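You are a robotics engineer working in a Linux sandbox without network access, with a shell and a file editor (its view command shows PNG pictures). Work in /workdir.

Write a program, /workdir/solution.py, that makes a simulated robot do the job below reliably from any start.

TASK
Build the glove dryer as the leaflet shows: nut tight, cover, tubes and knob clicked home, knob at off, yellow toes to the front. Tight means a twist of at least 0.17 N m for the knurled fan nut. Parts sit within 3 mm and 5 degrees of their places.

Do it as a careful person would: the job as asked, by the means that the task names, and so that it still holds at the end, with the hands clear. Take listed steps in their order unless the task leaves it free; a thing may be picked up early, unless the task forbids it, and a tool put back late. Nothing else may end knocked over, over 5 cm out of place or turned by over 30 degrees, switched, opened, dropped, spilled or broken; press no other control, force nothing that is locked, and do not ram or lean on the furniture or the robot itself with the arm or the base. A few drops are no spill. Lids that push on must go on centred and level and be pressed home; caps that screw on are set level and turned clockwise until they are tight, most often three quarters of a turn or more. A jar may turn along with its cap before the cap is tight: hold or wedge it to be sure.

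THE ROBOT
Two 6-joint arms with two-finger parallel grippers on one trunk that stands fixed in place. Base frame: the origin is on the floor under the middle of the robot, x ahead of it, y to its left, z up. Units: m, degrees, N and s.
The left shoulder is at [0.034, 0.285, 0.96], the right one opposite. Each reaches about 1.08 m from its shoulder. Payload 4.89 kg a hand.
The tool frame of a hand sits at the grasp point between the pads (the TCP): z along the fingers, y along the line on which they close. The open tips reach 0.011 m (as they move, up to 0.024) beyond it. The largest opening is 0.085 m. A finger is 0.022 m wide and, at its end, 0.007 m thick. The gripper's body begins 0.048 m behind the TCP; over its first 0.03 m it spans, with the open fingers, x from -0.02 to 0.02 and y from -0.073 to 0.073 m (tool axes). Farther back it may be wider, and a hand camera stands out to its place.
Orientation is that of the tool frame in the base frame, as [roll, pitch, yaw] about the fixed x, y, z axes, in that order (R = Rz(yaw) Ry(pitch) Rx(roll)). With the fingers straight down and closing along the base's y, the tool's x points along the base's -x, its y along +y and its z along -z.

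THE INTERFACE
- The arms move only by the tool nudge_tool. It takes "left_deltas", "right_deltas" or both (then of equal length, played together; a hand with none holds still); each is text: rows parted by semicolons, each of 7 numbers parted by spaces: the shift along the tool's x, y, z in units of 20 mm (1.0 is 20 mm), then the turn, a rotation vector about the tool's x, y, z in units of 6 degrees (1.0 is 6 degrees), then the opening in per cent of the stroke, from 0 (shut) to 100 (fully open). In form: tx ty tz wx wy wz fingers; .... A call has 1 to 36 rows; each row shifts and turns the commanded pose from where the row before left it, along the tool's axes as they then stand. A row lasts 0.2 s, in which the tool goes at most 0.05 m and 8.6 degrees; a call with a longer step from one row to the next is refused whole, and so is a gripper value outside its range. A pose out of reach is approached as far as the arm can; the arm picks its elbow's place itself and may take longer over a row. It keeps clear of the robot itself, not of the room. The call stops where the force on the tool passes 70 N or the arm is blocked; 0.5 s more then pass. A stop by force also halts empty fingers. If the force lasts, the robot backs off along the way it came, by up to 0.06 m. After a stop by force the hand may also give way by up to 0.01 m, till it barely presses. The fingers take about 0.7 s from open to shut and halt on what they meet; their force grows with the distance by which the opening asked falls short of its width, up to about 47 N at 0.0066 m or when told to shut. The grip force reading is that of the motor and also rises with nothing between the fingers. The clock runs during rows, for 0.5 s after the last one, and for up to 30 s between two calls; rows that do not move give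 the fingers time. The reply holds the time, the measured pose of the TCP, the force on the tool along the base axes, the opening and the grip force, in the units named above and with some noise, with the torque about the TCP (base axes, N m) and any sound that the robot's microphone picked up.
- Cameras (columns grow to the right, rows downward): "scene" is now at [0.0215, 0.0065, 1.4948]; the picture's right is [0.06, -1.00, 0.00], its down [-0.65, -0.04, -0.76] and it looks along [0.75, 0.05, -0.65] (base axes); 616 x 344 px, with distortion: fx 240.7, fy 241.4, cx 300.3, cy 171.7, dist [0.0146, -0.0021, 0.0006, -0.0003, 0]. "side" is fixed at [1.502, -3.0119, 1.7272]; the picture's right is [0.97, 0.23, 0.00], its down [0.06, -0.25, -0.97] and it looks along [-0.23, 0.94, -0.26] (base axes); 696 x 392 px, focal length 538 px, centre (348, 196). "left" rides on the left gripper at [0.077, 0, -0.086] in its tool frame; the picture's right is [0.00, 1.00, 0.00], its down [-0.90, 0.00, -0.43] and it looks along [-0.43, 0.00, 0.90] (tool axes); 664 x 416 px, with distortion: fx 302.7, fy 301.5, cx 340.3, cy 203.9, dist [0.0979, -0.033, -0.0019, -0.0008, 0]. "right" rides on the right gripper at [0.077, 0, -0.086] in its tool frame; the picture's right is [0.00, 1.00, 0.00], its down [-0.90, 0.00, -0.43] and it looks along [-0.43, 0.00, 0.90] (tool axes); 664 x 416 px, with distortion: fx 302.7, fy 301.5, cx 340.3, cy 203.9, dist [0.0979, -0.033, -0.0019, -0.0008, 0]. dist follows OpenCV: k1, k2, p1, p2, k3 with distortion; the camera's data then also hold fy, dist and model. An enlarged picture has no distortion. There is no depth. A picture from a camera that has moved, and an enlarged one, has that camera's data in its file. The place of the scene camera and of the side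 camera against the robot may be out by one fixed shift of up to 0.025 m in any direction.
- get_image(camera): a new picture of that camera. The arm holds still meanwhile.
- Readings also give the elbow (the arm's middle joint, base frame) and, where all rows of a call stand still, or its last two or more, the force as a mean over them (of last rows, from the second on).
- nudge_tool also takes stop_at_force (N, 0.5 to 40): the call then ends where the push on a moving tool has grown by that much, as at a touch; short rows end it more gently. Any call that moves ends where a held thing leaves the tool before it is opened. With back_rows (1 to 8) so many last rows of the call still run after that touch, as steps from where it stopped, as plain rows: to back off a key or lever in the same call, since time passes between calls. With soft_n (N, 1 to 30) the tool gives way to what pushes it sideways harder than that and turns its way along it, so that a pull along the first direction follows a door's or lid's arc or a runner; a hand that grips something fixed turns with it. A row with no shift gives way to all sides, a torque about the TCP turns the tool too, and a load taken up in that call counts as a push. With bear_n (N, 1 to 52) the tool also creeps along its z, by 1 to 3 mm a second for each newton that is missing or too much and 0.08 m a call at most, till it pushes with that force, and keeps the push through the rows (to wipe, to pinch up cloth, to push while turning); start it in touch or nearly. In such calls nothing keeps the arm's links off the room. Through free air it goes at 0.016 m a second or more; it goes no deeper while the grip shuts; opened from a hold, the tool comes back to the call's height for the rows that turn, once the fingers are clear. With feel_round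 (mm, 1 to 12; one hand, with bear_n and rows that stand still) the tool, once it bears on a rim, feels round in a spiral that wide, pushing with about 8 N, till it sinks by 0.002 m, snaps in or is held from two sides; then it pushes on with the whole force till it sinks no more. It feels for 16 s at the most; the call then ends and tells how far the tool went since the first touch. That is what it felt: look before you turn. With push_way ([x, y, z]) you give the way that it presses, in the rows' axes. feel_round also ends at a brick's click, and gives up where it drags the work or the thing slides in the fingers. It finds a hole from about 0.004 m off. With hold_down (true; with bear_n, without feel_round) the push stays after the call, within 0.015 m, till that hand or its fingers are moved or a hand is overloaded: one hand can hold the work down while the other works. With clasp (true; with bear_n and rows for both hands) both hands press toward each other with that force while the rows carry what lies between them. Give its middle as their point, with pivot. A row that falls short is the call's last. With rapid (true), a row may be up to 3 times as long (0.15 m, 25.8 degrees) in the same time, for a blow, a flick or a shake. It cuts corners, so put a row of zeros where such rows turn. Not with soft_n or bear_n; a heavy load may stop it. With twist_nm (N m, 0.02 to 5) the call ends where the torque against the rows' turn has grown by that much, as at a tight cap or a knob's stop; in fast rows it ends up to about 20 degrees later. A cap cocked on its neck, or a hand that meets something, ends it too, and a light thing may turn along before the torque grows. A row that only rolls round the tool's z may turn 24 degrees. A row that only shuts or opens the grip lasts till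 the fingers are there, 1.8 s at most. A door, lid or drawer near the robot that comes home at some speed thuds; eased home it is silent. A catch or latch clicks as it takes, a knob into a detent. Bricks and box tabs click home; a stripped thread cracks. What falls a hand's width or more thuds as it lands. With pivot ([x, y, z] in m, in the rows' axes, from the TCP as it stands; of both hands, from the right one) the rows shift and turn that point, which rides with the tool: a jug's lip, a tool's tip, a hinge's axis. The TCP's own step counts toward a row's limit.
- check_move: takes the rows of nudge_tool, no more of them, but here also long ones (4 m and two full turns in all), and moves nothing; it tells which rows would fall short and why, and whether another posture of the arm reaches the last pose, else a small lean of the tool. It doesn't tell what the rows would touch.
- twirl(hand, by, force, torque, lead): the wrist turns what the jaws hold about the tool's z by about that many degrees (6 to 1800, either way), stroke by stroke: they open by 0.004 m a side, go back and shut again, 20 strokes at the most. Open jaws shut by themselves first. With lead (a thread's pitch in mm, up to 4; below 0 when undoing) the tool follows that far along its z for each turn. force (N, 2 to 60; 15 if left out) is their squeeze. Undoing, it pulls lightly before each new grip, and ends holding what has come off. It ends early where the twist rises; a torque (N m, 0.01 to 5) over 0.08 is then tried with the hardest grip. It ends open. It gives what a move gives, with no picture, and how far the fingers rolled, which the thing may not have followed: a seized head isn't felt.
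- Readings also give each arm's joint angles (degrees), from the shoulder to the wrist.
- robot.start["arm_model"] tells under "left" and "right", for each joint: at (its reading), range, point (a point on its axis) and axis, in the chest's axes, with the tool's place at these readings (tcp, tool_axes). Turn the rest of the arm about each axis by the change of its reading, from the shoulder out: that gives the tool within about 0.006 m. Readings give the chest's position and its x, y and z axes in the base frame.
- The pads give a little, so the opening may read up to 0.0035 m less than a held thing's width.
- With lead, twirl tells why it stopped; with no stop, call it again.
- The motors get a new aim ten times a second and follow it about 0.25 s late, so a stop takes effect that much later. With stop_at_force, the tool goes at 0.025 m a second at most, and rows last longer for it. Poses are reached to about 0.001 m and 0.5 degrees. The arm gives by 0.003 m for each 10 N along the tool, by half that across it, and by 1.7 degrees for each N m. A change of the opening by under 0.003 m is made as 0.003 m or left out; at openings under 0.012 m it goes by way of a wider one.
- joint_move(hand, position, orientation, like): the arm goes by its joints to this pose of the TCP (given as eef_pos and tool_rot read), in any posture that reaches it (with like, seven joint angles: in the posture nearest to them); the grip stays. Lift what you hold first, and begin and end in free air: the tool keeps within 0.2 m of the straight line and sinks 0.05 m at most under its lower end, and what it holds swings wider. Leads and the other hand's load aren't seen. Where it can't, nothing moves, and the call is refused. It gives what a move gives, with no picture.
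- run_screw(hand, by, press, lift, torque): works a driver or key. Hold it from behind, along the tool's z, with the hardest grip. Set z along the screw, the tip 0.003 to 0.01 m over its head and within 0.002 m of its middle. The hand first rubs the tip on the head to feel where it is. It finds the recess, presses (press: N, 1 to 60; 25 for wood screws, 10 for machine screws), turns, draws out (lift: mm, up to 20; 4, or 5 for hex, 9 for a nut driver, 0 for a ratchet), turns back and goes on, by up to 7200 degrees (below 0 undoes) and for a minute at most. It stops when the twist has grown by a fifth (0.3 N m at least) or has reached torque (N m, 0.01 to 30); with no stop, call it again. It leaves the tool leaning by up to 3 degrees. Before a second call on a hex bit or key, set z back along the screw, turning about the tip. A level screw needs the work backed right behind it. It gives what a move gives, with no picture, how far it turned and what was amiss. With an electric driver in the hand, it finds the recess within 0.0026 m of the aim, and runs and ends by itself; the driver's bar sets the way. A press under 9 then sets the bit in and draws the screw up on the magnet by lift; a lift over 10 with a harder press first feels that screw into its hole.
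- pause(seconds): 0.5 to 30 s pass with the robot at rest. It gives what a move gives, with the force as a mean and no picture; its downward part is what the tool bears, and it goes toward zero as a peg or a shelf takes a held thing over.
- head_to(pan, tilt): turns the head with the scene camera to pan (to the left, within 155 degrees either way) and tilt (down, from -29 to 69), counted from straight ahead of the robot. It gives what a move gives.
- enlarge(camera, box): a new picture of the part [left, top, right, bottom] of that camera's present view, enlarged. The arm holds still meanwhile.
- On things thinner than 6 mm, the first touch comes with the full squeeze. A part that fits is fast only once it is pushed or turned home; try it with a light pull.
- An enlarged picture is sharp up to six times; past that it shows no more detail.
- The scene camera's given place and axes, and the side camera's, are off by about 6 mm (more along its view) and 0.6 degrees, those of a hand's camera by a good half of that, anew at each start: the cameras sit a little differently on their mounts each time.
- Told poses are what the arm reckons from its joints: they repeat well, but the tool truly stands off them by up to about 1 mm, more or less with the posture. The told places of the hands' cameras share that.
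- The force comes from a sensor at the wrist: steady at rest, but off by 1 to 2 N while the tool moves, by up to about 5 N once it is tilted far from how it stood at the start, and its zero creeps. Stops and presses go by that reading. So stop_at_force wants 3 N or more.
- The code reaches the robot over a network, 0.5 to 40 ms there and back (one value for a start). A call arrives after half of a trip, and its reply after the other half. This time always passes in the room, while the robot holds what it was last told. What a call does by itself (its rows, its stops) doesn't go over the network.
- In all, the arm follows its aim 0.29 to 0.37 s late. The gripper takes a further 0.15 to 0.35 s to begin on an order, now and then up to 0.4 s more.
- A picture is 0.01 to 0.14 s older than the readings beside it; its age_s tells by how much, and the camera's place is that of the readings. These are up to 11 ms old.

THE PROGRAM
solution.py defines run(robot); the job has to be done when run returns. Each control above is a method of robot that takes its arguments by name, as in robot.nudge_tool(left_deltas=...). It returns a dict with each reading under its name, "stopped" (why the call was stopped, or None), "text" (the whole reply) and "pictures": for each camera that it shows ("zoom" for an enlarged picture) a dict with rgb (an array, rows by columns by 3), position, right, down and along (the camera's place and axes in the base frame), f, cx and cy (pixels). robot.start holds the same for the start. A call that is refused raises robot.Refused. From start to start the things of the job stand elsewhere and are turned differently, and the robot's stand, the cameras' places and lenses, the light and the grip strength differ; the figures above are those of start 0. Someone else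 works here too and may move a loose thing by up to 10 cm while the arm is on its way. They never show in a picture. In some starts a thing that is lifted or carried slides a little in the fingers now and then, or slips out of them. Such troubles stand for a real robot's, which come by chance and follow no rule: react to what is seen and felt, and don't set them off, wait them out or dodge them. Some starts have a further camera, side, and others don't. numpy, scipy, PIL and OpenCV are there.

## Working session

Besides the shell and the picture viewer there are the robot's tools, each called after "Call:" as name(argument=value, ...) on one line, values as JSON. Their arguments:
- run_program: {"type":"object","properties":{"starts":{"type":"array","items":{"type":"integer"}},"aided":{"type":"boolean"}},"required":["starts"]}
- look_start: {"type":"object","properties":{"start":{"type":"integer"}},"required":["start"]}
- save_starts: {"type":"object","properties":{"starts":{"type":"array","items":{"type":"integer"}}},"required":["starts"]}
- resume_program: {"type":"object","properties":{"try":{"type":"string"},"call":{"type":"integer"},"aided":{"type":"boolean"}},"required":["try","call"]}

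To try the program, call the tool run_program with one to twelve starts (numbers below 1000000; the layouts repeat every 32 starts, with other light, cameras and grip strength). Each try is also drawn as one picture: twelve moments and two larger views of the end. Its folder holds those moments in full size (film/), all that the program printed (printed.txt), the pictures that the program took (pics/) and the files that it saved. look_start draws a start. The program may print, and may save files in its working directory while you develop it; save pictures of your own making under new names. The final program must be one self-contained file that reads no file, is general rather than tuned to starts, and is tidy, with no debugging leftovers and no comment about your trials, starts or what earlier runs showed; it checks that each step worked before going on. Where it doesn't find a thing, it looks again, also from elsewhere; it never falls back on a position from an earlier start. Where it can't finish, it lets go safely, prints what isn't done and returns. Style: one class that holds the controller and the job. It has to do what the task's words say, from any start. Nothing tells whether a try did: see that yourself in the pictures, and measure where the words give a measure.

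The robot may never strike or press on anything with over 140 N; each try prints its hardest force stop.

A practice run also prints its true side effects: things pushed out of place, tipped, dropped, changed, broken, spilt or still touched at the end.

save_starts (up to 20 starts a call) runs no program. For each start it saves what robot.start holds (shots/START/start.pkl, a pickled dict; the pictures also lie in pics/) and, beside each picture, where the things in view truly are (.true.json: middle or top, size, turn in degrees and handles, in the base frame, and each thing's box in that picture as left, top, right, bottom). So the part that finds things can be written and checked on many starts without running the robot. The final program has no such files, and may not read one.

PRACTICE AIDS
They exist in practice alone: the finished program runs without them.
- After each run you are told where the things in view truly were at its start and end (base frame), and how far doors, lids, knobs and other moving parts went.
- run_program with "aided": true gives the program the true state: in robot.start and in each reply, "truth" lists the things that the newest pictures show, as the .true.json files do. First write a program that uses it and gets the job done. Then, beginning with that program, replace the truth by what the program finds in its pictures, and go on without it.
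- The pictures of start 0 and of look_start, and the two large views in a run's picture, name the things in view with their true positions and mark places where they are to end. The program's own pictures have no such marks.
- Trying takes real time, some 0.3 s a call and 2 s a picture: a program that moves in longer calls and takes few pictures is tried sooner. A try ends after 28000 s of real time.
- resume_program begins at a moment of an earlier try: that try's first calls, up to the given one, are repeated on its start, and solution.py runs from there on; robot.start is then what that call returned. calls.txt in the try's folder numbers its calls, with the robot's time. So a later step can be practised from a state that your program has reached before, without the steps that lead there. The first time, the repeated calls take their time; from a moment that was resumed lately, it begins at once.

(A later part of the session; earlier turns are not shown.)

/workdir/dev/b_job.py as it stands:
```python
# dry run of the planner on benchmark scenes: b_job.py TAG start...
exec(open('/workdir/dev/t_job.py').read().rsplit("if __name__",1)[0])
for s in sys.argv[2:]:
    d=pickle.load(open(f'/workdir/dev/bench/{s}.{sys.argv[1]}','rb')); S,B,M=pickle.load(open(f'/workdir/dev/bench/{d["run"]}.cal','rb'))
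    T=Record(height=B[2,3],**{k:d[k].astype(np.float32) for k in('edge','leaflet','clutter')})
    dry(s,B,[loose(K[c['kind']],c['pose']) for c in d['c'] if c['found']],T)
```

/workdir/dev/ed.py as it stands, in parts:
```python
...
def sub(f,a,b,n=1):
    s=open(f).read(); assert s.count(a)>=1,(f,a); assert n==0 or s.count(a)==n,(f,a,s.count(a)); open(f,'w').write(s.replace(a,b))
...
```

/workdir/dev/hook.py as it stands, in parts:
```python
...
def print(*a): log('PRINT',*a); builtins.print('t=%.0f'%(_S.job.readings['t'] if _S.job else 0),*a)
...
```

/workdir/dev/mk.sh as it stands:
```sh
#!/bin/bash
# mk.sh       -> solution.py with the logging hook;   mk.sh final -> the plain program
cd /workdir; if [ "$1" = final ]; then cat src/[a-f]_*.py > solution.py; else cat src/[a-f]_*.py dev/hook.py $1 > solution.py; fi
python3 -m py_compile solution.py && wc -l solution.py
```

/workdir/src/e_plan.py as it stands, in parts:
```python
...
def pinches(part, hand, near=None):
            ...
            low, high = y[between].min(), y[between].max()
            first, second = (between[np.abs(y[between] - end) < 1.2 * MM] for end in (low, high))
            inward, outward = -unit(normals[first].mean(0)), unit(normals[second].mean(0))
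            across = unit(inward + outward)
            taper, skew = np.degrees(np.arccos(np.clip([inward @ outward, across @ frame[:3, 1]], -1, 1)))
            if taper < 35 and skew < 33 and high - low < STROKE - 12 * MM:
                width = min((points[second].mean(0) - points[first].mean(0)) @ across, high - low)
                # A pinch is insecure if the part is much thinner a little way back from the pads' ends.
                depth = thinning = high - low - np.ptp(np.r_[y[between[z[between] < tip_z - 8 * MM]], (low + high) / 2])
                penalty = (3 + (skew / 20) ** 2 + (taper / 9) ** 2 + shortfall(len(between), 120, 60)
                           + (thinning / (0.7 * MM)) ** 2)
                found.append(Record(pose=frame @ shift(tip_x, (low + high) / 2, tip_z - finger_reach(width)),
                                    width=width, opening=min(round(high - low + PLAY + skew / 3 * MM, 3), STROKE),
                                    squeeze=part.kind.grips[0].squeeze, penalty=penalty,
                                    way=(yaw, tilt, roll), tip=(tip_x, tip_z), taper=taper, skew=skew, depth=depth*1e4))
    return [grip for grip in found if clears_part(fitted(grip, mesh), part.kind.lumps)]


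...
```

Call:
run_program(starts=[3154,2002,3058,3090,3314,3346,3378,3410,3095,3031], aided=true)

```text
start 3154: the program ran to its end; ended at 217 s after 168 calls; force stops 0; side effects: none; picture: runs/031_start3154/film.png
truly, at the start (base frame, m): glove dryer base middle [0.867, -0.184, 0.787], turned -95.0 degrees; fan middle [0.723, 0.073, 0.749], turned 168.0 degrees; air filter middle [0.846, 0.313, 0.759], turned -131.0 degrees; scent cartridge middle [1.021, -0.144, 0.76], turned 1.0 degrees; seal collar middle [0.689, 0.355, 0.746], turned 137.0 degrees; boot nozzle middle [0.786, 0.428, 0.77], turned 127.0 degrees; seal collar middle [1.027, 0.02, 0.746], turned 64.0 degrees; boot nozzle middle [1.127, -0.297, 0.77], turned 1.0 degrees; seal collar middle [0.691, 0.171, 0.746], turned 149.0 degrees; glove nozzle middle [0.81, 0.021, 0.781], turned 12.0 degrees; seal collar middle [0.772, 0.147, 0.746], turned 24.0 degrees; glove nozzle middle [0.851, -0.418, 0.781], turned -70.0 degrees; knurled fan nut middle [0.685, -0.016, 0.745], turned -180.0 degrees; fan cover middle [0.679, -0.232, 0.77], turned -150.0 degrees; timer knob middle [0.69, -0.123, 0.748], turned -27.0 degrees; long air tube middle [1.008, 0.259, 0.758], turned 21.0 degrees
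truly, at the end (base frame, m): glove dryer base middle [0.867, -0.184, 0.787], turned -95.0 degrees; fan middle [0.867, -0.183, 0.814], turned 163.0 degrees; air filter middle [0.846, 0.313, 0.759], turned -131.0 degrees; scent cartridge middle [0.685, 0.229, 0.76], turned 60.0 degrees; seal collar middle [0.689, 0.355, 0.746], turned 137.0 degrees; boot nozzle middle [0.786, 0.428, 0.77], turned 127.0 degrees; seal collar middle [1.027, 0.02, 0.746], turned 64.0 degrees; boot nozzle middle [0.756, 0.248, 0.77], turned 32.0 degrees; seal collar middle [0.691, 0.171, 0.746], turned 149.0 degrees; glove nozzle middle [0.81, 0.021, 0.781], turned 12.0 degrees; seal collar middle [0.772, 0.147, 0.746], turned 24.0 degrees; glove nozzle middle [0.851, -0.418, 0.781], turned -70.0 degrees; knurled fan nut middle [0.685, -0.016, 0.745], turned -180.0 degrees; fan cover middle [0.679, -0.232, 0.77], turned -150.0 degrees; timer knob middle [0.69, -0.123, 0.748], turned -27.0 degrees; long air tube middle [1.008, 0.259, 0.758], turned 21.0 degrees
t=214 stopped, as DEV: stop; not done: fan nut, filter, cover, knob, cartridge, collar, collar, collar, collar, short tube, short tube, long tube, long tube, glove nozzle, glove nozzle, boot nozzle, boot nozzle

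start 2002: the program ran to its end; ended at 226 s after 169 calls; force stops 0; side effects: none; picture: runs/031_start2002/film.png
truly, at the start (base frame, m): glove dryer base middle [0.867, -0.184, 0.787], turned -95.0 degrees; fan middle [0.723, 0.073, 0.749], turned 168.0 degrees; air filter middle [0.846, 0.313, 0.759], turned -131.0 degrees; scent cartridge middle [1.021, -0.144, 0.76], turned 1.0 degrees; seal collar middle [0.689, 0.355, 0.746], turned 137.0 degrees; boot nozzle middle [0.786, 0.428, 0.77], turned 127.0 degrees; seal collar middle [1.027, 0.02, 0.746], turned 64.0 degrees; boot nozzle middle [1.127, -0.297, 0.77], turned 1.0 degrees; seal collar middle [0.691, 0.171, 0.746], turned 149.0 degrees; glove nozzle middle [0.81, 0.021, 0.781], turned 12.0 degrees; seal collar middle [0.772, 0.147, 0.746], turned 24.0 degrees; glove nozzle middle [0.851, -0.418, 0.781], turned -70.0 degrees; knurled fan nut middle [0.685, -0.016, 0.745], turned -180.0 degrees; fan cover middle [0.679, -0.232, 0.77], turned -150.0 degrees; timer knob middle [0.69, -0.123, 0.748], turned -27.0 degrees; long air tube middle [1.008, 0.259, 0.758], turned 21.0 degrees
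truly, at the end (base frame, m): glove dryer base middle [0.867, -0.184, 0.787], turned -95.0 degrees; fan middle [0.867, -0.184, 0.814], turned 163.0 degrees; air filter middle [0.846, 0.313, 0.759], turned -131.0 degrees; scent cartridge middle [0.684, 0.228, 0.76], turned 60.0 degrees; seal collar middle [0.689, 0.355, 0.746], turned 137.0 degrees; boot nozzle middle [0.786, 0.428, 0.77], turned 127.0 degrees; seal collar middle [1.027, 0.02, 0.746], turned 64.0 degrees; boot nozzle middle [0.753, 0.246, 0.77], turned 26.0 degrees; seal collar middle [0.691, 0.171, 0.746], turned 149.0 degrees; glove nozzle middle [0.81, 0.021, 0.781], turned 12.0 degrees; seal collar middle [0.772, 0.147, 0.746], turned 24.0 degrees; glove nozzle middle [0.851, -0.418, 0.781], turned -70.0 degrees; knurled fan nut middle [0.685, -0.016, 0.745], turned -180.0 degrees; fan cover middle [0.679, -0.232, 0.77], turned -150.0 degrees; timer knob middle [0.69, -0.123, 0.748], turned -27.0 degrees; long air tube middle [1.008, 0.259, 0.758], turned 21.0 degrees
t=98 trying again, as the boot nozzle lies otherwise than it seemed
t=222 stopped, as DEV: stop; not done: fan nut, filter, cover, knob, cartridge, collar, collar, collar, collar, short tube, short tube, long tube, long tube, glove nozzle, glove nozzle, boot nozzle, boot nozzle

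start 3058: the program ran to its end; ended at 230 s after 167 calls; force stops 0; side effects: none; picture: runs/031_start3058/film.png
truly, at the start (base frame, m): glove dryer base middle [0.867, -0.184, 0.787], turned -95.0 degrees; fan middle [0.723, 0.073, 0.749], turned 168.0 degrees; air filter middle [0.846, 0.313, 0.759], turned -131.0 degrees; scent cartridge middle [1.021, -0.143, 0.76], turned 1.0 degrees; seal collar middle [0.689, 0.355, 0.746], turned 137.0 degrees; boot nozzle middle [0.785, 0.429, 0.77], turned 127.0 degrees; seal collar middle [1.027, 0.02, 0.746], turned 64.0 degrees; boot nozzle middle [1.127, -0.296, 0.77], turned 1.0 degrees; seal collar middle [0.691, 0.171, 0.746], turned 150.0 degrees; glove nozzle middle [0.81, 0.021, 0.781], turned 12.0 degrees; seal collar middle [0.772, 0.147, 0.746], turned 24.0 degrees; glove nozzle middle [0.851, -0.418, 0.781], turned -70.0 degrees; knurled fan nut middle [0.685, -0.016, 0.745], turned -179.0 degrees; fan cover middle [0.679, -0.232, 0.77], turned -150.0 degrees; timer knob middle [0.69, -0.123, 0.748], turned -27.0 degrees; long air tube middle [1.008, 0.26, 0.758], turned 21.0 degrees
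truly, at the end (base frame, m): glove dryer base middle [0.867, -0.184, 0.787], turned -95.0 degrees; fan middle [0.866, -0.183, 0.814], turned -152.0 degrees; air filter middle [0.846, 0.313, 0.759], turned -131.0 degrees; scent cartridge middle [0.685, 0.116, 0.76], turned 30.0 degrees; seal collar middle [0.689, 0.355, 0.746], turned 137.0 degrees; boot nozzle middle [0.785, 0.429, 0.77], turned 127.0 degrees; seal collar middle [1.027, 0.02, 0.746], turned 64.0 degrees; boot nozzle middle [0.748, 0.24, 0.77], turned 5.0 degrees; seal collar middle [0.691, 0.171, 0.746], turned 150.0 degrees; glove nozzle middle [0.81, 0.021, 0.781], turned 12.0 degrees; seal collar middle [0.772, 0.147, 0.746], turned 24.0 degrees; glove nozzle middle [0.851, -0.418, 0.781], turned -70.0 degrees; knurled fan nut middle [0.685, -0.016, 0.745], turned -179.0 degrees; fan cover middle [0.679, -0.232, 0.77], turned -150.0 degrees; timer knob middle [0.69, -0.123, 0.748], turned -27.0 degrees; long air tube middle [1.008, 0.26, 0.758], turned 21.0 degrees
t=225 stopped, as DEV: stop; not done: fan nut, filter, cover, knob, cartridge, collar, collar, collar, collar, short tube, short tube, long tube, long tube, glove nozzle, glove nozzle, boot nozzle, boot nozzle

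start 3090: the program ran to its end; ended at 217 s after 168 calls; force stops 0; side effects: none; picture: runs/031_start3090/film.png
truly, at the start (base frame, m): glove dryer base middle [0.867, -0.184, 0.787], turned -95.0 degrees; fan middle [0.723, 0.073, 0.749], turned 168.0 degrees; air filter middle [0.846, 0.313, 0.759], turned -131.0 degrees; scent cartridge middle [1.021, -0.144, 0.76], turned 1.0 degrees; seal collar middle [0.689, 0.355, 0.746], turned 137.0 degrees; boot nozzle middle [0.786, 0.428, 0.77], turned 127.0 degrees; seal collar middle [1.027, 0.02, 0.746], turned 64.0 degrees; boot nozzle middle [1.127, -0.297, 0.77], turned 1.0 degrees; seal collar middle [0.691, 0.171, 0.746], turned 149.0 degrees; glove nozzle middle [0.81, 0.021, 0.781], turned 12.0 degrees; seal collar middle [0.772, 0.147, 0.746], turned 24.0 degrees; glove nozzle middle [0.851, -0.418, 0.781], turned -70.0 degrees; knurled fan nut middle [0.685, -0.016, 0.745], turned -180.0 degrees; fan cover middle [0.679, -0.232, 0.77], turned -150.0 degrees; timer knob middle [0.69, -0.123, 0.748], turned -27.0 degrees; long air tube middle [1.008, 0.259, 0.758], turned 21.0 degrees
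truly, at the end (base frame, m): glove dryer base middle [0.867, -0.184, 0.787], turned -95.0 degrees; fan middle [0.868, -0.183, 0.814], turned -152.0 degrees; air filter middle [0.846, 0.313, 0.759], turned -131.0 degrees; scent cartridge middle [0.684, 0.115, 0.76], turned 30.0 degrees; seal collar middle [0.689, 0.355, 0.746], turned 137.0 degrees; boot nozzle middle [0.786, 0.428, 0.77], turned 127.0 degrees; seal collar middle [1.027, 0.02, 0.746], turned 64.0 degrees; boot nozzle middle [0.748, 0.244, 0.77], turned 2.0 degrees; seal collar middle [0.691, 0.171, 0.746], turned 149.0 degrees; glove nozzle middle [0.81, 0.021, 0.781], turned 12.0 degrees; seal collar middle [0.772, 0.147, 0.746], turned 24.0 degrees; glove nozzle middle [0.851, -0.418, 0.781], turned -70.0 degrees; knurled fan nut middle [0.685, -0.016, 0.745], turned -180.0 degrees; fan cover middle [0.679, -0.232, 0.77], turned -150.0 degrees; timer knob middle [0.69, -0.123, 0.748], turned -27.0 degrees; long air tube middle [1.008, 0.259, 0.758], turned 21.0 degrees
t=213 stopped, as DEV: stop; not done: fan nut, filter, cover, knob, cartridge, collar, collar, collar, collar, short tube, short tube, long tube, long tube, glove nozzle, glove nozzle, boot nozzle, boot nozzle

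start 3314: the program ran to its end; ended at 220 s after 169 calls; force stops 0; side effects: none; picture: runs/031_start3314/film.png
truly, at the start (base frame, m): glove dryer base middle [0.867, -0.184, 0.787], turned -95.0 degrees; fan middle [0.723, 0.073, 0.749], turned 168.0 degrees; air filter middle [0.846, 0.313, 0.759], turned -131.0 degrees; scent cartridge middle [1.021, -0.144, 0.76], turned 1.0 degrees; seal collar middle [0.689, 0.355, 0.746], turned 137.0 degrees; boot nozzle middle [0.786, 0.428, 0.77], turned 127.0 degrees; seal collar middle [1.027, 0.02, 0.746], turned 64.0 degrees; boot nozzle middle [1.127, -0.297, 0.77], turned 1.0 degrees; seal collar middle [0.691, 0.171, 0.746], turned 149.0 degrees; glove nozzle middle [0.81, 0.021, 0.781], turned 12.0 degrees; seal collar middle [0.772, 0.147, 0.746], turned 24.0 degrees; glove nozzle middle [0.851, -0.418, 0.781], turned -70.0 degrees; knurled fan nut middle [0.685, -0.016, 0.745], turned -180.0 degrees; fan cover middle [0.679, -0.232, 0.77], turned -150.0 degrees; timer knob middle [0.69, -0.123, 0.748], turned -27.0 degrees; long air tube middle [1.008, 0.259, 0.758], turned 21.0 degrees
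truly, at the end (base frame, m): glove dryer base middle [0.867, -0.184, 0.787], turned -95.0 degrees; fan middle [0.866, -0.184, 0.814], turned -152.0 degrees; air filter middle [0.846, 0.313, 0.759], turned -131.0 degrees; scent cartridge middle [0.685, 0.115, 0.76], turned 30.0 degrees; seal collar middle [0.689, 0.355, 0.746], turned 137.0 degrees; boot nozzle middle [0.786, 0.428, 0.77], turned 127.0 degrees; seal collar middle [1.027, 0.02, 0.746], turned 64.0 degrees; boot nozzle middle [0.747, 0.243, 0.77], turned 1.0 degrees; seal collar middle [0.691, 0.171, 0.746], turned 149.0 degrees; glove nozzle middle [0.81, 0.021, 0.781], turned 12.0 degrees; seal collar middle [0.772, 0.147, 0.746], turned 24.0 degrees; glove nozzle middle [0.851, -0.418, 0.781], turned -70.0 degrees; knurled fan nut middle [0.685, -0.016, 0.745], turned -180.0 degrees; fan cover middle [0.679, -0.232, 0.77], turned -150.0 degrees; timer knob middle [0.69, -0.123, 0.748], turned -27.0 degrees; long air tube middle [1.008, 0.259, 0.758], turned 21.0 degrees
t=214 stopped, as DEV: stop; not done: fan nut, filter, cover, knob, cartridge, collar, collar, collar, collar, short tube, short tube, long tube, long tube, glove nozzle, glove nozzle, boot nozzle, boot nozzle

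start 3346: the program ran to its end; ended at 224 s after 170 calls; force stops 0; side effects: none; picture: runs/031_start3346/film.png
truly, at the start (base frame, m): glove dryer base middle [0.867, -0.184, 0.787], turned -95.0 degrees; fan middle [0.723, 0.073, 0.749], turned 168.0 degrees; air filter middle [0.846, 0.313, 0.759], turned -131.0 degrees; scent cartridge middle [1.021, -0.144, 0.76], turned 1.0 degrees; seal collar middle [0.689, 0.355, 0.746], turned 137.0 degrees; boot nozzle middle [0.786, 0.428, 0.77], turned 127.0 degrees; seal collar middle [1.027, 0.02, 0.746], turned 64.0 degrees; boot nozzle middle [1.127, -0.297, 0.77], turned 1.0 degrees; seal collar middle [0.691, 0.171, 0.746], turned 149.0 degrees; glove nozzle middle [0.81, 0.021, 0.781], turned 12.0 degrees; seal collar middle [0.772, 0.147, 0.746], turned 24.0 degrees; glove nozzle middle [0.851, -0.418, 0.781], turned -70.0 degrees; knurled fan nut middle [0.685, -0.016, 0.745], turned -180.0 degrees; fan cover middle [0.679, -0.232, 0.77], turned -150.0 degrees; timer knob middle [0.69, -0.123, 0.748], turned -27.0 degrees; long air tube middle [1.008, 0.259, 0.758], turned 21.0 degrees
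truly, at the end (base frame, m): glove dryer base middle [0.867, -0.184, 0.787], turned -95.0 degrees; fan middle [0.867, -0.184, 0.814], turned -152.0 degrees; air filter middle [0.846, 0.313, 0.759], turned -131.0 degrees; scent cartridge middle [0.684, 0.116, 0.76], turned 30.0 degrees; seal collar middle [0.689, 0.355, 0.746], turned 137.0 degrees; boot nozzle middle [0.786, 0.428, 0.77], turned 127.0 degrees; seal collar middle [1.027, 0.02, 0.746], turned 64.0 degrees; boot nozzle middle [0.746, 0.244, 0.77], turned 1.0 degrees; seal collar middle [0.691, 0.171, 0.746], turned 149.0 degrees; glove nozzle middle [0.81, 0.021, 0.781], turned 12.0 degrees; seal collar middle [0.772, 0.147, 0.746], turned 24.0 degrees; glove nozzle middle [0.851, -0.418, 0.781], turned -70.0 degrees; knurled fan nut middle [0.685, -0.016, 0.745], turned -180.0 degrees; fan cover middle [0.679, -0.232, 0.77], turned -150.0 degrees; timer knob middle [0.69, -0.123, 0.748], turned -27.0 degrees; long air tube middle [1.008, 0.259, 0.758], turned 21.0 degrees
t=97 trying again, as the boot nozzle lies otherwise than it seemed
t=220 stopped, as DEV: stop; not done: fan nut, filter, cover, knob, cartridge, collar, collar, collar, collar, short tube, short tube, long tube, long tube, glove nozzle, glove nozzle, boot nozzle, boot nozzle

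start 3378: the program ran to its end; ended at 225 s after 167 calls; force stops 0; side effects: none; picture: runs/031_start3378/film.png
truly, at the start (base frame, m): glove dryer base middle [0.867, -0.184, 0.787], turned -95.0 degrees; fan middle [0.723, 0.073, 0.749], turned 168.0 degrees; air filter middle [0.846, 0.313, 0.759], turned -131.0 degrees; scent cartridge middle [1.021, -0.144, 0.76], turned 1.0 degrees; seal collar middle [0.689, 0.355, 0.746], turned 137.0 degrees; boot nozzle middle [0.786, 0.428, 0.77], turned 127.0 degrees; seal collar middle [1.027, 0.02, 0.746], turned 64.0 degrees; boot nozzle middle [1.127, -0.297, 0.77], turned 1.0 degrees; seal collar middle [0.691, 0.171, 0.746], turned 149.0 degrees; glove nozzle middle [0.81, 0.021, 0.781], turned 12.0 degrees; seal collar middle [0.772, 0.147, 0.746], turned 24.0 degrees; glove nozzle middle [0.851, -0.418, 0.781], turned -70.0 degrees; knurled fan nut middle [0.685, -0.016, 0.745], turned -180.0 degrees; fan cover middle [0.679, -0.232, 0.77], turned -150.0 degrees; timer knob middle [0.69, -0.123, 0.748], turned -27.0 degrees; long air tube middle [1.008, 0.259, 0.758], turned 21.0 degrees
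truly, at the end (base frame, m): glove dryer base middle [0.867, -0.184, 0.787], turned -95.0 degrees; fan middle [0.867, -0.184, 0.814], turned 163.0 degrees; air filter middle [0.846, 0.313, 0.759], turned -131.0 degrees; scent cartridge middle [0.685, 0.229, 0.76], turned 60.0 degrees; seal collar middle [0.689, 0.355, 0.746], turned 137.0 degrees; boot nozzle middle [0.786, 0.428, 0.77], turned 127.0 degrees; seal collar middle [1.027, 0.02, 0.746], turned 64.0 degrees; boot nozzle middle [0.756, 0.248, 0.77], turned 32.0 degrees; seal collar middle [0.691, 0.171, 0.746], turned 149.0 degrees; glove nozzle middle [0.81, 0.021, 0.781], turned 12.0 degrees; seal collar middle [0.772, 0.147, 0.746], turned 24.0 degrees; glove nozzle middle [0.851, -0.418, 0.781], turned -70.0 degrees; knurled fan nut middle [0.685, -0.016, 0.745], turned -180.0 degrees; fan cover middle [0.679, -0.232, 0.77], turned -150.0 degrees; timer knob middle [0.69, -0.123, 0.748], turned -27.0 degrees; long air tube middle [1.008, 0.259, 0.758], turned 21.0 degrees
t=220 stopped, as DEV: stop; not done: fan nut, filter, cover, knob, cartridge, collar, collar, collar, collar, short tube, short tube, long tube, long tube, glove nozzle, glove nozzle, boot nozzle, boot nozzle

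start 3410: the program ran to its end; ended at 235 s after 175 calls; force stops 0; side effects: none; picture: runs/031_start3410/film.png
truly, at the start (base frame, m): glove dryer base middle [0.867, -0.184, 0.787], turned -95.0 degrees; fan middle [0.723, 0.073, 0.749], turned 168.0 degrees; air filter middle [0.846, 0.313, 0.759], turned -131.0 degrees; scent cartridge middle [1.021, -0.144, 0.76], turned 1.0 degrees; seal collar middle [0.689, 0.355, 0.746], turned 137.0 degrees; boot nozzle middle [0.786, 0.428, 0.77], turned 127.0 degrees; seal collar middle [1.027, 0.02, 0.746], turned 64.0 degrees; boot nozzle middle [1.127, -0.297, 0.77], turned 1.0 degrees; seal collar middle [0.691, 0.171, 0.746], turned 149.0 degrees; glove nozzle middle [0.81, 0.021, 0.781], turned 12.0 degrees; seal collar middle [0.772, 0.147, 0.746], turned 24.0 degrees; glove nozzle middle [0.851, -0.418, 0.781], turned -70.0 degrees; knurled fan nut middle [0.685, -0.016, 0.745], turned -180.0 degrees; fan cover middle [0.679, -0.232, 0.77], turned -150.0 degrees; timer knob middle [0.69, -0.123, 0.748], turned -27.0 degrees; long air tube middle [1.008, 0.259, 0.758], turned 21.0 degrees
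truly, at the end (base frame, m): glove dryer base middle [0.867, -0.184, 0.787], turned -95.0 degrees; fan middle [0.866, -0.184, 0.814], turned -152.0 degrees; air filter middle [0.846, 0.313, 0.759], turned -131.0 degrees; scent cartridge middle [0.683, 0.115, 0.76], turned 30.0 degrees; seal collar middle [0.689, 0.355, 0.746], turned 137.0 degrees; boot nozzle middle [0.786, 0.428, 0.77], turned 127.0 degrees; seal collar middle [1.027, 0.02, 0.746], turned 64.0 degrees; boot nozzle middle [0.754, 0.245, 0.77], turned 31.0 degrees; seal collar middle [0.691, 0.171, 0.746], turned 149.0 degrees; glove nozzle middle [0.81, 0.021, 0.781], turned 12.0 degrees; seal collar middle [0.772, 0.147, 0.746], turned 24.0 degrees; glove nozzle middle [0.851, -0.418, 0.781], turned -70.0 degrees; knurled fan nut middle [0.685, -0.016, 0.745], turned -180.0 degrees; fan cover middle [0.679, -0.232, 0.77], turned -150.0 degrees; timer knob middle [0.69, -0.123, 0.748], turned -27.0 degrees; long air tube middle [1.008, 0.259, 0.758], turned 21.0 degrees
t=100 trying again, as the boot nozzle lies otherwise than it seemed
t=105 trying again, as the boot nozzle lies otherwise than it seemed
t=230 stopped, as DEV: stop; not done: fan nut, filter, cover, knob, cartridge, collar, collar, collar, collar, short tube, short tube, long tube, long tube, glove nozzle, glove nozzle, boot nozzle, boot nozzle

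start 3095: the program ran to its end; ended at 206 s after 150 calls; force stops 0; side effects: none; picture: runs/031_start3095/film.png
truly, at the start (base frame, m): glove dryer base middle [0.87, -0.175, 0.787], turned -90.0 degrees; fan middle [0.658, 0.045, 0.749], turned -162.0 degrees; air filter middle [0.698, 0.357, 0.759], turned 16.0 degrees; scent cartridge middle [0.708, -0.387, 0.76], turned 101.0 degrees; seal collar middle [0.733, 0.451, 0.746], turned 166.0 degrees; boot nozzle middle [0.885, 0.437, 0.77], turned 75.0 degrees; seal collar middle [0.793, 0.037, 0.746], turned -17.0 degrees; boot nozzle middle [1.094, -0.218, 0.77], turned -117.0 degrees; seal collar middle [0.84, 0.345, 0.746], turned -160.0 degrees; glove nozzle middle [0.799, 0.205, 0.781], turned 173.0 degrees; seal collar middle [0.71, 0.252, 0.746], turned -107.0 degrees; glove nozzle middle [0.62, -0.433, 0.781], turned 150.0 degrees; knurled fan nut middle [0.717, 0.077, 0.745], turned -41.0 degrees; fan cover middle [0.794, -0.426, 0.77], turned -167.0 degrees; timer knob middle [0.711, -0.148, 0.748], turned -42.0 degrees; long air tube middle [0.956, 0.314, 0.81], turned 167.0 degrees
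truly, at the end (base frame, m): glove dryer base middle [0.87, -0.175, 0.787], turned -90.0 degrees; fan middle [0.869, -0.176, 0.814], turned -176.0 degrees; air filter middle [0.698, 0.357, 0.759], turned 16.0 degrees; scent cartridge middle [0.708, -0.387, 0.76], turned 101.0 degrees; seal collar middle [0.733, 0.451, 0.746], turned 166.0 degrees; boot nozzle middle [0.885, 0.437, 0.77], turned 75.0 degrees; seal collar middle [0.793, 0.037, 0.746], turned -17.0 degrees; boot nozzle middle [0.686, -0.267, 0.77], turned 13.0 degrees; seal collar middle [0.84, 0.345, 0.746], turned -160.0 degrees; glove nozzle middle [0.799, 0.205, 0.781], turned 173.0 degrees; seal collar middle [0.71, 0.252, 0.746], turned -107.0 degrees; glove nozzle middle [0.62, -0.433, 0.781], turned 150.0 degrees; knurled fan nut middle [0.717, 0.077, 0.745], turned -41.0 degrees; fan cover middle [0.794, -0.426, 0.77], turned -167.0 degrees; timer knob middle [0.711, -0.148, 0.748], turned -42.0 degrees; long air tube middle [0.956, 0.314, 0.81], turned 167.0 degrees
t=81 trying again, as the fingers did not close on the boot nozzle as they should
t=201 stopped, as DEV: stop; not done: fan nut, filter, cover, knob, cartridge, collar, collar, collar, collar, short tube, short tube, long tube, long tube, glove nozzle, glove nozzle, boot nozzle, boot nozzle

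start 3031: the program ran to its end; ended at 217 s after 190 calls; force stops 0; side effects: none; picture: runs/031_start3031/film.png
truly, at the start (base frame, m): glove dryer base middle [0.87, -0.175, 0.787], turned -90.0 degrees; fan middle [0.658, 0.045, 0.749], turned -162.0 degrees; air filter middle [0.698, 0.357, 0.759], turned 16.0 degrees; scent cartridge middle [0.708, -0.387, 0.76], turned 101.0 degrees; seal collar middle [0.733, 0.451, 0.746], turned 166.0 degrees; boot nozzle middle [0.885, 0.437, 0.77], turned 75.0 degrees; seal collar middle [0.793, 0.037, 0.746], turned -17.0 degrees; boot nozzle middle [1.094, -0.218, 0.77], turned -117.0 degrees; seal collar middle [0.84, 0.345, 0.746], turned -160.0 degrees; glove nozzle middle [0.799, 0.205, 0.781], turned 173.0 degrees; seal collar middle [0.71, 0.252, 0.746], turned -107.0 degrees; glove nozzle middle [0.62, -0.433, 0.781], turned 150.0 degrees; knurled fan nut middle [0.717, 0.077, 0.745], turned -41.0 degrees; fan cover middle [0.794, -0.426, 0.77], turned -167.0 degrees; timer knob middle [0.711, -0.148, 0.748], turned -42.0 degrees; long air tube middle [0.956, 0.314, 0.81], turned 167.0 degrees
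truly, at the end (base frame, m): glove dryer base middle [0.87, -0.175, 0.787], turned -90.0 degrees; fan middle [0.87, -0.176, 0.814], turned -177.0 degrees; air filter middle [0.698, 0.357, 0.759], turned 16.0 degrees; scent cartridge middle [0.708, -0.387, 0.76], turned 101.0 degrees; seal collar middle [0.733, 0.451, 0.746], turned 166.0 degrees; boot nozzle middle [0.885, 0.437, 0.77], turned 75.0 degrees; seal collar middle [0.793, 0.037, 0.746], turned -17.0 degrees; boot nozzle middle [0.693, -0.264, 0.77], turned 39.0 degrees; seal collar middle [0.84, 0.345, 0.746], turned -160.0 degrees; glove nozzle middle [0.799, 0.205, 0.781], turned 173.0 degrees; seal collar middle [0.71, 0.252, 0.746], turned -107.0 degrees; glove nozzle middle [0.62, -0.433, 0.781], turned 150.0 degrees; knurled fan nut middle [0.717, 0.077, 0.745], turned -41.0 degrees; fan cover middle [0.794, -0.426, 0.77], turned -167.0 degrees; timer knob middle [0.711, -0.148, 0.748], turned -42.0 degrees; long air tube middle [0.956, 0.314, 0.81], turned 167.0 degrees
t=83 trying again, as the fingers did not close on the boot nozzle as they should
t=214 stopped, as DEV: stop; not done: fan nut, filter, cover, knob, cartridge, collar, collar, collar, collar, short tube, short tube, long tube, long tube, glove nozzle, glove nozzle, boot nozzle, boot nozzle
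```

```bash
cd /workdir && for r in 031_start3095 031_start3031; do awk '/^pick\(MOVE\(boot/{c++} c>=1&&c<=2' runs/$r/log.txt | grep -v "^ *\[" | grep -v " L[0-9]* <.* R[0-9]* <" | head -50 | cut -c1-190; echo; done; for r in runs/031_*; do echo $r; grep -A14 "^pick(MOVE(boot" $r/log.txt | grep -E "g(4[89]|5[01]) " | head -2 | cut -c1-120; done
```

```text
pick(MOVE(boot nozzle right <1.1086 -0.2251 0.7395 l0 h-117> tool<1.0911 -0.2214 0.7847 l138 h43> w59 -> <0.6840 -0.2520 0.7395 l0 h-27> tool<0.6803 -0.2695 0.7847 l138 h133> cost 12.4 table
  park(left)
  plan_route() = route(room 31 cost 0.55 ) 
  #62 t66  R12 <1.0539 -0.2378 0.8291 l138 h43> w81.0/81.0 g0 F[-1  2  0]  
  look_at_part(right, [boot nozzle <1.1086 -0.2251 0.7395 l0 h-117>])
    see [view44] fit(sup 0.91 match 0.95 seen 144 vals [-0.2 -0.   0.   0.  -0.  -0.1  0.6])
    now [boot nozzle <1.1084 -0.2251 0.7395 l0 h-117>] est-true [ 1.  -0.3 -0.5] yaw -0.0
  #64 t67  R1 <1.0658 -0.2329 0.8147 l138 h43> w81.0/81.0 g0 F[0 2 0]  
  #65 t70  R9 <1.0902 -0.2212 0.7850 l138 h43> w81.0/81.0 g0 F[0 2 0] {'stop_at_force': 6} 
  #66 t72  R3 <1.0907 -0.2208 0.7850 l138 h43> w51.4/0.0 g36 F[0 2 0]  
  #67 t74  R3 <1.0907 -0.2209 0.7849 l138 h43> w81.8/81.0 g0 F[ 0  2 -1]  
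  #68 t75  R3 <1.0905 -0.2211 0.7864 l138 h44> w48.8/0.0 g38 F[-1  2  2]  
  #69 t77  R3 <1.0907 -0.2214 0.7844 l138 h43> w81.8/81.0 g0 F[ 0  2 -1]  
  #70 t79  R3 <1.0907 -0.2212 0.7855 l138 h44> w45.1/0.0 g38 F[0 2 2]  
  #71 t81  R3 <1.0905 -0.2213 0.7843 l138 h44> w81.0/81.0 g0 F[ 0  2 -1]  
PRINT trying again, as the fingers did not close on the boot nozzle as they should
free_hands()
  #72 t84  R5 <1.0602 -0.2355 0.8215 l138 h44> w81.0/81.0 g0 F[ 0  2 -1] {'stop_at_force': 15} 
survey()
  park(left)
  park(right)
    plan_route() = route(room 27 cost 1.23 <0.9916 -0.2485 0.9595 l138 h43>) 
    #73 t85  R4 <0.9913 -0.2488 0.9594 l138 h44> w81.0/81.0 g0 F[ 0  2 -1]  
    #74 t90  R20 <0.4193 -0.4485 1.1202 l180 h180> w81.0/81.0 g0 F[0 0 0]  
  take_stock([32])
    base [8] fit(sup 0.67 match 0.77 seen 3309 vals [ 0.3  0.4 -0.  -0.   0.  -0.  -0. ]) est-true [ 1.  -0.1 -0.5] yaw -0.1
  base <0.8710 -0.1751 0.7395 l0 h-90> est-true [ 1.  -0.1 -0.5] yaw -0.1 parts 18 of 18
next_move([[fan <0.0000 0.0000 0.0650 l0 h0>]]) = MOVE(boot nozzle right <1.1026 -0.2175 0.7395 l0 h-77> tool<1.0855 -0.2208 0.7915 l140 h28> w41 -> <0.6840 -0.2520 0.7395 l0 h13> tool<0.687
pick(MOVE(boot nozzle right <1.1026 -0.2175 0.7395 l0 h-77> tool<1.0855 -0.2208 0.7915 l140 h28> w41 -> <0.6840 -0.2520 0.7395 l0 h13> tool<0.6874 -0.2691 0.7915 l140 h118> cost 12.3 table))
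  park(left)
  plan_route() = route(room 22 cost 1.00 ) 
  #115 t124  R18 <1.0414 -0.2303 0.8450 l140 h28> w57.3/57.0 g0 F[-1  2 -1]  
  look_at_part(right, [boot nozzle <1.1026 -0.2175 0.7395 l0 h-77>])
    see [view77] fit(sup 0.94 match 0.97 seen 129 vals [-0.9 -0.6  0.   0.  -0.  -0.8  0.9])
    now [boot nozzle <1.1017 -0.2183 0.7395 l0 h-78>] est-true [ 1.1 -0.4 -0.5] yaw -0.3
  #117 t126  R1 <1.0525 -0.2263 0.8302 l140 h27> w57.3/57.0 g0 F[ 0  2 -1]  
  #118 t129  R11 <1.0849 -0.2208 0.7911 l140 h27> w57.3/57.0 g0 F[-1  3  0] {'stop_at_force': 6} 
  #119 t131  R3 <1.0849 -0.2209 0.7913 l140 h27> w42.5/0.0 g40 F[-1  2  0]  
  #120 t134  R5 <1.0843 -0.2211 0.8042 l140 h27> w42.5/0.0 g40 F[ 0  3 -1] {'stop_at_force': 8} 
set_down(<0.6840 -0.2520 0.7395 l0 h13>)
  bring_over(<0.6840 -0.2520 0.7395 l0 h13>, 0.045)
    plan_route() = route(room 3 cost 2.14 <1.0845 -0.2213 0.8764 l140 h27> <0.8580 -0.1428 0.9204 l157 h75> <0.6872 -0.2687 0.8764 l140 h118>) cpu 2.9
    #121 t138  R3 <1.0846 -0.2211 0.8760 l140 h27> w42.5/0.0 g39 F[ 0  2 -2]  
    #122 t141  R10 <0.8577 -0.1428 0.9203 l157 h75> w42.5/0.0 g39 F[0 0 0]  
    #123 t143  R9 <0.6877 -0.2683 0.8770 l140 h118> w42.5/0.0 g40 F[1 1 0]  
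    #124 t144  R2 <0.6873 -0.2682 0.8358 l140 h118> w42.2/0.0 g40 F[1 0 0]  
    find_in_hand() = fit(sup 0.90 match 0.88 seen 124 vals [ 0.8  0.5  0.9 -0.  -0.  -0.   0.8]) 
       <0.6847 -0.2521 0.7848 l0 h13> moved [ 0.6 -0.7  0.9 -0.  -0.  -0. ] est-true [ 1.   0.3 -0.1] yaw -0.4
  plan_route() = route(room 8 cost 0.11 ) 
  #126 t147  R2 <0.6863 -0.2681 0.7986 l140 h118> w42.2/0.0 g39 F[1 0 0] {'stop_at_force': 6} 

pick(MOVE(boot nozzle right <1.1076 -0.2258 0.7396 l0 h-117> tool<1.0909 -0.2208 0.7889 l138 h47> w56 -> <0.6840 -0.2520 0.7396 l0 h-27> tool<0.6790 -0.2687 0.7889 l138 h137> cost 13.2 table
  park(left)
  plan_route() = route(room 31 cost 0.54 ) 
  #62 t67  R12 <1.0519 -0.2329 0.8335 l138 h46> w79.2/79.0 g0 F[ 1 -1  0]  
  look_at_part(right, [boot nozzle <1.1076 -0.2258 0.7396 l0 h-117>])
    see [view44] fit(sup 0.87 match 1.00 seen 148 vals [ 0.1  0.6  0.  -0.   0.   0.1  1. ])
    now [boot nozzle <1.1078 -0.2252 0.7396 l0 h-117>] est-true [ 0.5 -0.3 -0.3] yaw -0.3
  #64 t68  R1 <1.0645 -0.2287 0.8190 l138 h46> w79.2/79.0 g0 F[ 1 -1  0]  
  #65 t70  R9 <1.0904 -0.2202 0.7886 l138 h46> w79.2/79.0 g0 F[ 2 -1  1] {'stop_at_force': 6} 
  #66 t73  R3 <1.0902 -0.2204 0.7894 l138 h47> w48.9/0.0 g44 F[ 0 -1  2]  
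  #67 t75  R3 <1.0904 -0.2204 0.7884 l138 h47> w79.5/79.0 g0 F[ 1 -1  1]  
  #68 t77  R3 <1.0904 -0.2205 0.7889 l138 h47> w44.4/0.0 g46 F[ 1 -1  0]  
  #69 t79  R3 <1.0904 -0.2205 0.7889 l138 h47> w79.2/79.0 g0 F[ 1 -2  0]  
  #70 t81  R3 <1.0905 -0.2205 0.7891 l138 h47> w44.1/0.0 g45 F[ 1 -2  0]  
  #71 t83  R3 <1.0905 -0.2206 0.7891 l138 h47> w78.9/79.0 g0 F[ 1 -1  0]  
PRINT trying again, as the fingers did not close on the boot nozzle as they should
free_hands()
  #72 t85  R5 <1.0588 -0.2307 0.8260 l138 h47> w78.9/79.0 g0 F[ 1 -1  0] {'stop_at_force': 15} 
survey()
  park(left)
  park(right)
    plan_route() = route(room 28 cost 1.22 <0.9902 -0.2437 0.9596 l138 h47>) 
    #73 t87  R4 <0.9899 -0.2450 0.9581 l138 h47> w78.9/79.0 g0 F[ 1 -1  0]  
    #74 t88  R1 <0.9899 -0.2426 0.9611 l138 h46> w78.9/79.0 g0 F[ 1 -1  0]  
    #75 t93  R20 <0.4201 -0.4499 1.1199 l180 h180> w78.9/79.0 g0 F[0 0 0]  
  take_stock([32])
    base [8] fit(sup 0.58 match 0.75 seen 3296 vals [-0.   0.1 -0.  -0.   0.  -0.  -0. ]) est-true [-0.1 -1.  -0.4] yaw -0.0
  base <0.8699 -0.1760 0.7396 l0 h-90> est-true [-0.1 -1.  -0.4] yaw -0.0 parts 18 of 18
next_move([[fan <0.0000 0.0000 0.0650 l0 h0>]]) = MOVE(boot nozzle right <1.1002 -0.2230 0.7396 l0 h-82> tool<1.0833 -0.2253 0.7937 l143 h38> w42 -> <0.6840 -0.2520 0.7396 l0 h38> tool<0.694
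pick(MOVE(boot nozzle right <1.1002 -0.2230 0.7396 l0 h-82> tool<1.0833 -0.2253 0.7937 l143 h38> w42 -> <0.6840 -0.2520 0.7396 l0 h38> tool<0.6944 -0.2654 0.7937 l143 h158> cost 11.6 table))
  park(left)
  plan_route() = route(room 25 cost 0.98 ) 
  #116 t126  R17 <1.0424 -0.2323 0.8466 l143 h38> w58.8/59.0 g0 F[ 0 -1  0]  
  look_at_part(right, [boot nozzle <1.1002 -0.2230 0.7396 l0 h-82>])
    see [view77] fit(sup 0.82 match 0.97 seen 141 vals [0.2 0.6 0.  0.  0.  0.8 1. ])
    now [boot nozzle <1.1003 -0.2221 0.7396 l0 h-81>] est-true [ 0.5 -0.5 -0.4] yaw 0.1
  #118 t128  R1 <1.0555 -0.2301 0.8307 l143 h38> w58.8/59.0 g0 F[ 1 -2  0]  
  #119 t130  R10 <1.0832 -0.2252 0.7939 l143 h38> w58.8/59.0 g0 F[ 1 -1  0] {'stop_at_force': 6} 
  #120 t132  R3 <1.0832 -0.2253 0.7938 l143 h38> w43.2/0.0 g46 F[ 1 -1  1]  
  #121 t134  R4 <1.0830 -0.2251 0.8075 l143 h38> w43.2/0.0 g46 F[ 0 -2  0] {'stop_at_force': 8} 
set_down(<0.6840 -0.2520 0.7396 l0 h38>)
  bring_over(<0.6840 -0.2520 0.7396 l0 h38>, 0.045)
    plan_route() = route(room 4 cost 2.21 <1.0834 -0.2248 0.8787 l143 h38> <0.8593 -0.2212 0.9245 l165 h98> <0.6949 -0.2657 0.8787 l143 h158>) cpu 2.9
    #122 t138  R3 <1.0834 -0.2248 0.8783 l143 h38> w43.2/0.0 g45 F[ 1 -1 -1]  
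    #123 t140  R10 <0.8590 -0.2207 0.9246 l165 h98> w43.2/0.0 g45 F[ 1 -1 -1]  
    #124 t143  R8 <0.6948 -0.2651 0.8785 l143 h157> w43.2/0.0 g46 F[ 1  0 -2]  
    #125 t144  R2 <0.6949 -0.2649 0.8384 l143 h158> w43.2/0.0 g46 F[ 1 -1 -1]  
    find_in_hand() = fit(sup 0.88 match 0.98 seen 140 vals [ 0.2  0.4  0.8 -0.1 -0.4  0.2  0.5]) 
       <0.6844 -0.2513 0.7850 l0 h39> moved [ 0.4 -0.3  0.7 -0.4  0.   0.2] est-true [0.6 0.2 1.1] yaw -0.4
  plan_route() = route(room 8 cost 0.11 ) 

runs/031_start2002
runs/031_start3031
runs/031_start3058
runs/031_start3090
runs/031_start3095
runs/031_start3154
  #83 t101  R3 <1.1202 -0.2986 0.7967 l133 h180> w69.2/0.0 g50 F[-1  0 -2]  
  #84 t102  R5 <1.1200 -0.2996 0.8097 l133 h180> w69.2/0.0 g50 F[-1  0 -2] {'stop_at_force': 8} 
runs/031_start3314
runs/031_start3346
runs/031_start3378
  #82 t104  R3 <1.1194 -0.2999 0.7963 l133 h180> w69.1/0.0 g48 F[-2 -2 -1]  
runs/031_start3410
```

```bash
cd /workdir && python3 - <<'E'
exec(open('dev/ed.py').read())
sub(P,", taper=taper, skew=skew, depth=depth*1e4))","))")
sub(P,"depth = thinning = high","thinning = high")
E
diff src/e_plan.py dev/src_028/e_plan.py; awk 'length>120' src/*.py
python3 - <<'E'
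import glob,re
s=sorted(int(re.search(r'(\d+)\.v3',f).group(1)) for f in glob.glob('/workdir/dev/bench/*.v3'))
by={}
for x in s: by.setdefault(x%32,[]).append(x)
print(len(by)); a=[v[0] for k,v in sorted(by.items())]; print(*a); print(sorted(set(range(32))-set(by)))
open('/tmp/a1','w').write(' '.join(map(str,a[::2]))); open('/tmp/a2','w').write(' '.join(map(str,a[1::2])))
E
(python3 dev/b_job.py v3 $(cat /tmp/a1) > /tmp/j1.txt 2>&1 &) ; timeout 570 python3 dev/b_job.py v3 $(cat /tmp/a2) > /tmp/j2.txt 2>&1; cat /tmp/j1.txt /tmp/j2.txt | cut -c1-330
```

```text
25c25
<     arm = ARM_RADIUS + 0.025 * ramp((tools[:, 2, 3] - scene.table.height) / MM, DECK - 3, DECK + 14)
---
>     arm = ARM_RADIUS + 0.025 * ramp(tools[:, 2, 3] - scene.table.height, 0.03, 0.07)
177c177
<         grid = near.tip + lattice(range(-6, 7, 3), np.arange(-4, 7, 1.5)) * MM
---
>         grid = near.tip + lattice(range(-6, 7, 3), range(-4, 5, 2)) * MM
197,200c197
<                 # A pinch is insecure if the part is much thinner a little way back from the pads' ends.
<                 thinning = high - low - np.ptp(np.r_[y[between[z[between] < tip_z - 8 * MM]], (low + high) / 2])
<                 penalty = (3 + (skew / 20) ** 2 + (taper / 9) ** 2 + shortfall(len(between), 120, 60)
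<                            + (thinning / (0.7 * MM)) ** 2)
---
>                 penalty = 3 + (skew / 20) ** 2 + (taper / 15) ** 2 + shortfall(len(between), 120, 60)
32
192 129 162 131 132 133 134 135 136 137 138 139 140 141 142 143 144 145 146 147 180 149 150 151 184 185 154 155 188 157 190 159
[]
192 moves 23 t 45 coll~ w48 L0:0>0:0, coll~ w48 L0:0>0:0, long~ w36 L40:1>50:2, shor~ w36 L0:0>0:0, boot w43 R20:0>20:0 R1:3/6.0, boot~ w43 L0:0>0:0
162 moves 20 t 74 SLIDE [[-0.085, -0.085, -0.0], [-0.028, 0.028, -0.0]] after 6 (6s), long_ w36 R37:3>37:1, boot~ w44 R20:0>20:0, shor w36 L20:1>70:4, BACK True
132 moves 21 t 41 coll~ w48 L0:0>0:0, long_ w36 L20:1>20:0, shor w36 L42:2>50:2, glov w54 L30:1>30:1, boot~ w43 L0:0>0:0
134 moves 21 t 42 coll~ w48 L20:0>20:0, shor~ w36 L30:1>30:1, glov w54 R30:1>30:1, boot w41 R10:0>10:0, boot~ w43 L30:1>30:1
136 moves 22 t 51 coll~ w48 L0:0>0:0, shor_ w36 L18:1>10:0, long w36 L20:1>70:4, glov w54 R20:0>20:0, glov~ w54 L20:0>20:0, boot~ w43 L0:0>0:0
138 moves 22 t 49 boot~ w41 R40:3>40:1, knob~ w30 R0:0>0:0, shor w36 L52:2>40:1, glov~ w17 L20:1>20:0, boot~ w43 L0:0>0:0
140 moves 23 t 39 coll~ w48 L0:0>0:0, long~ w36 L0:0>0:0, shor w36 R33:1>60:3, glov~ w17 L0:0>0:0, boot~ w43 R10:0>10:0, boot~ w43 L0:1>0:0
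142 moves 19 t 37 coll~ w48 L0:0>0:0, shor_ w36 L0:0>0:0, glov w54 R30:1>30:2, glov w54 R20:0>20:0, 
  FAIL boot nozzle site 0.0 []

144 moves 22 t 44 coll~ w48 L0:0>0:0, long_ w36 L0:0>0:0, glov~ w17 L10:0>10:0, boot~ w70 L30:1>30:1
146 moves 23 t 45 cart~ w16 R20:2>20:0, long~ w36 R0:0>0:0, boot~ w65 R47:8>47:2, long~ w36 L40:1>50:2, shor w36 L42:2>50:2, glov w54 R10:0>10:0, boot~ w43 L0:0>0:0
180 moves 20 t 28 coll~ w48 L0:1>0:0, shor_ w36 L0:0>0:0, boot w41 L20:0>20:1
150 moves 20 t 38 cart w16 R40:7>40:2, long_ w36 L0:0>0:0, boot w43 R20:0>20:3, boot~ w43 L0:0>0:0
129 moves 19 t 44 glov w44 L40:1>40:1, boot~ w43 R0:0>0:0
131 moves 20 t 47 long_ w36 L0:0>0:0, boot~ w43 L0:0>0:0
133 moves 21 t 43 fan w42 L30:5>30:1, coll~ w48 L20:0>20:0, long_ w36 R15:1>0:0, glov~ w17 L0:0>0:0
135 moves 24 t 52 boot~ w42 R34:2>34:1, coll~ w48 L0:0>0:0, long~ w36 L30:1>30:1, shor w36 L30:1>60:3, glov~ w17 L0:0>0:0, boot~ w43 R0:0>0:0, boot~ w41 L0:0>0:0
137 moves 22 t 42 coll~ w48 L0:0>0:0, shor_ w36 L15:0>0:0, glov~ w54 L20:0>20:0, boot~ w43 L0:0>0:0
139 moves 22 t 56 fan~ w41 R24:5>24:1, coll~ w48 L0:0>0:0, coll w48 L30:6>30:1, long_ w36 R15:7>0:0, shor w36 R25:1>70:4, boot~ w43 L10:0>10:0
141 moves 21 t 67 long_ w35 R37:6>37:1, coll~ w48 L0:0>0:0, glov w54 R10:0>10:0, boot~ w43 L0:0>0:0
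143 moves 22 t 42 long~ w36 L40:1>50:2, shor_ w36 L15:0>0:0, glov~ w17 L20:1>20:0, boot~ w43 L0:0>0:0
145 moves 22 t 37 coll w48 R10:1>10:0 R1:14/6.2, coll~ w48 L0:0>0:0, long_ w36 L0:0>0:0, shor w36 L33:1>60:3, glov~ w44 L40:1>40:1, boot~ w43 L0:0>0:0
147 moves 23 t 42 coll~ w48 L0:0>0:0, long~ w36 L30:5>60:3, shor_ w36 R15:0>0:0, boot~ w43 R0:0>0:0, boot~ w43 L0:0>0:0
149 moves 21 t 34 coll~ w48 L0:0>0:0, shor_ w36 L15:0>0:0, long w36 L20:0>70:4, long w36 R20:2>70:4, glov w54 R20:0>20:0, glov w54 L30:1>30:1, boot~ w43 L10:0>10:0
151 moves 23 t 46 boot~ w49 R42:3>42:1, coll~ w48 L0:0>0:0, long_ w36 R15:0>0:0, shor_ w36 L0:0>0:0, boot~ w43 L0:0>0:0
```

```bash
cd /workdir && sleep 60; pgrep -f b_job; python3 dev/b_job.py v3 185 155 157 159 > /tmp/j3.txt 2>&1; tail -n 4 /tmp/j1.txt | cut -c1-300; cat /tmp/j3.txt | cut -c1-300; wc -l /tmp/j1.txt /tmp/j2.txt; dev/mk.sh final; rm -rf dev/src_032; cp -r src dev/src_032; cp solution.py dev/cand_032.py
```

```text
14732
184 moves 20 t 32 long_ w36 L15:0>0:0, boot~ w43 L0:0>0:0
154 moves 21 t 40 glov~ w41 L44:3>44:2, cart~ w16 R10:1>10:0, shor_ w36 L15:0>0:0
188 moves 21 t 47 coll~ w48 L0:0>0:0, coll w48 L60:11>60:4 R1:3/7.4, long~ w36 L20:0>20:0, glov~ w17 L0:0>0:0
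190 moves 19 t 42 long_ w36 L15:0>0:0, shor w36 L33:1>60:3, boot w41 R20:4>20:0
185 moves 22 t 45 filt~ w58 L0:0>0:0, long~ w36 L20:1>20:0, shor~ w36 L0:0>0:0, glov w54 L20:0>20:0, boot~ w43 L10:0>10:0
155 moves 19 t 37 boot~ w44 L20:3>20:0
157 moves 22 t 53 coll~ w48 L0:0>0:0, coll~ w48 L0:0>0:0, shor w36 R52:2>40:1, long w36 R40:3>50:2, long_ w36 R15:1>0:0, glov w44 R40:2>40:6, boot w44 R40:1>40:1, boot~ w43 L0:0>0:0
159 moves 20 t 47 long w36 R30:1>60:3, glov~ w44 L40:6>40:1, boot~ w43 R20:2>20:0
  18 /tmp/j1.txt
  12 /tmp/j2.txt
  30 total
2149 solution.py
```

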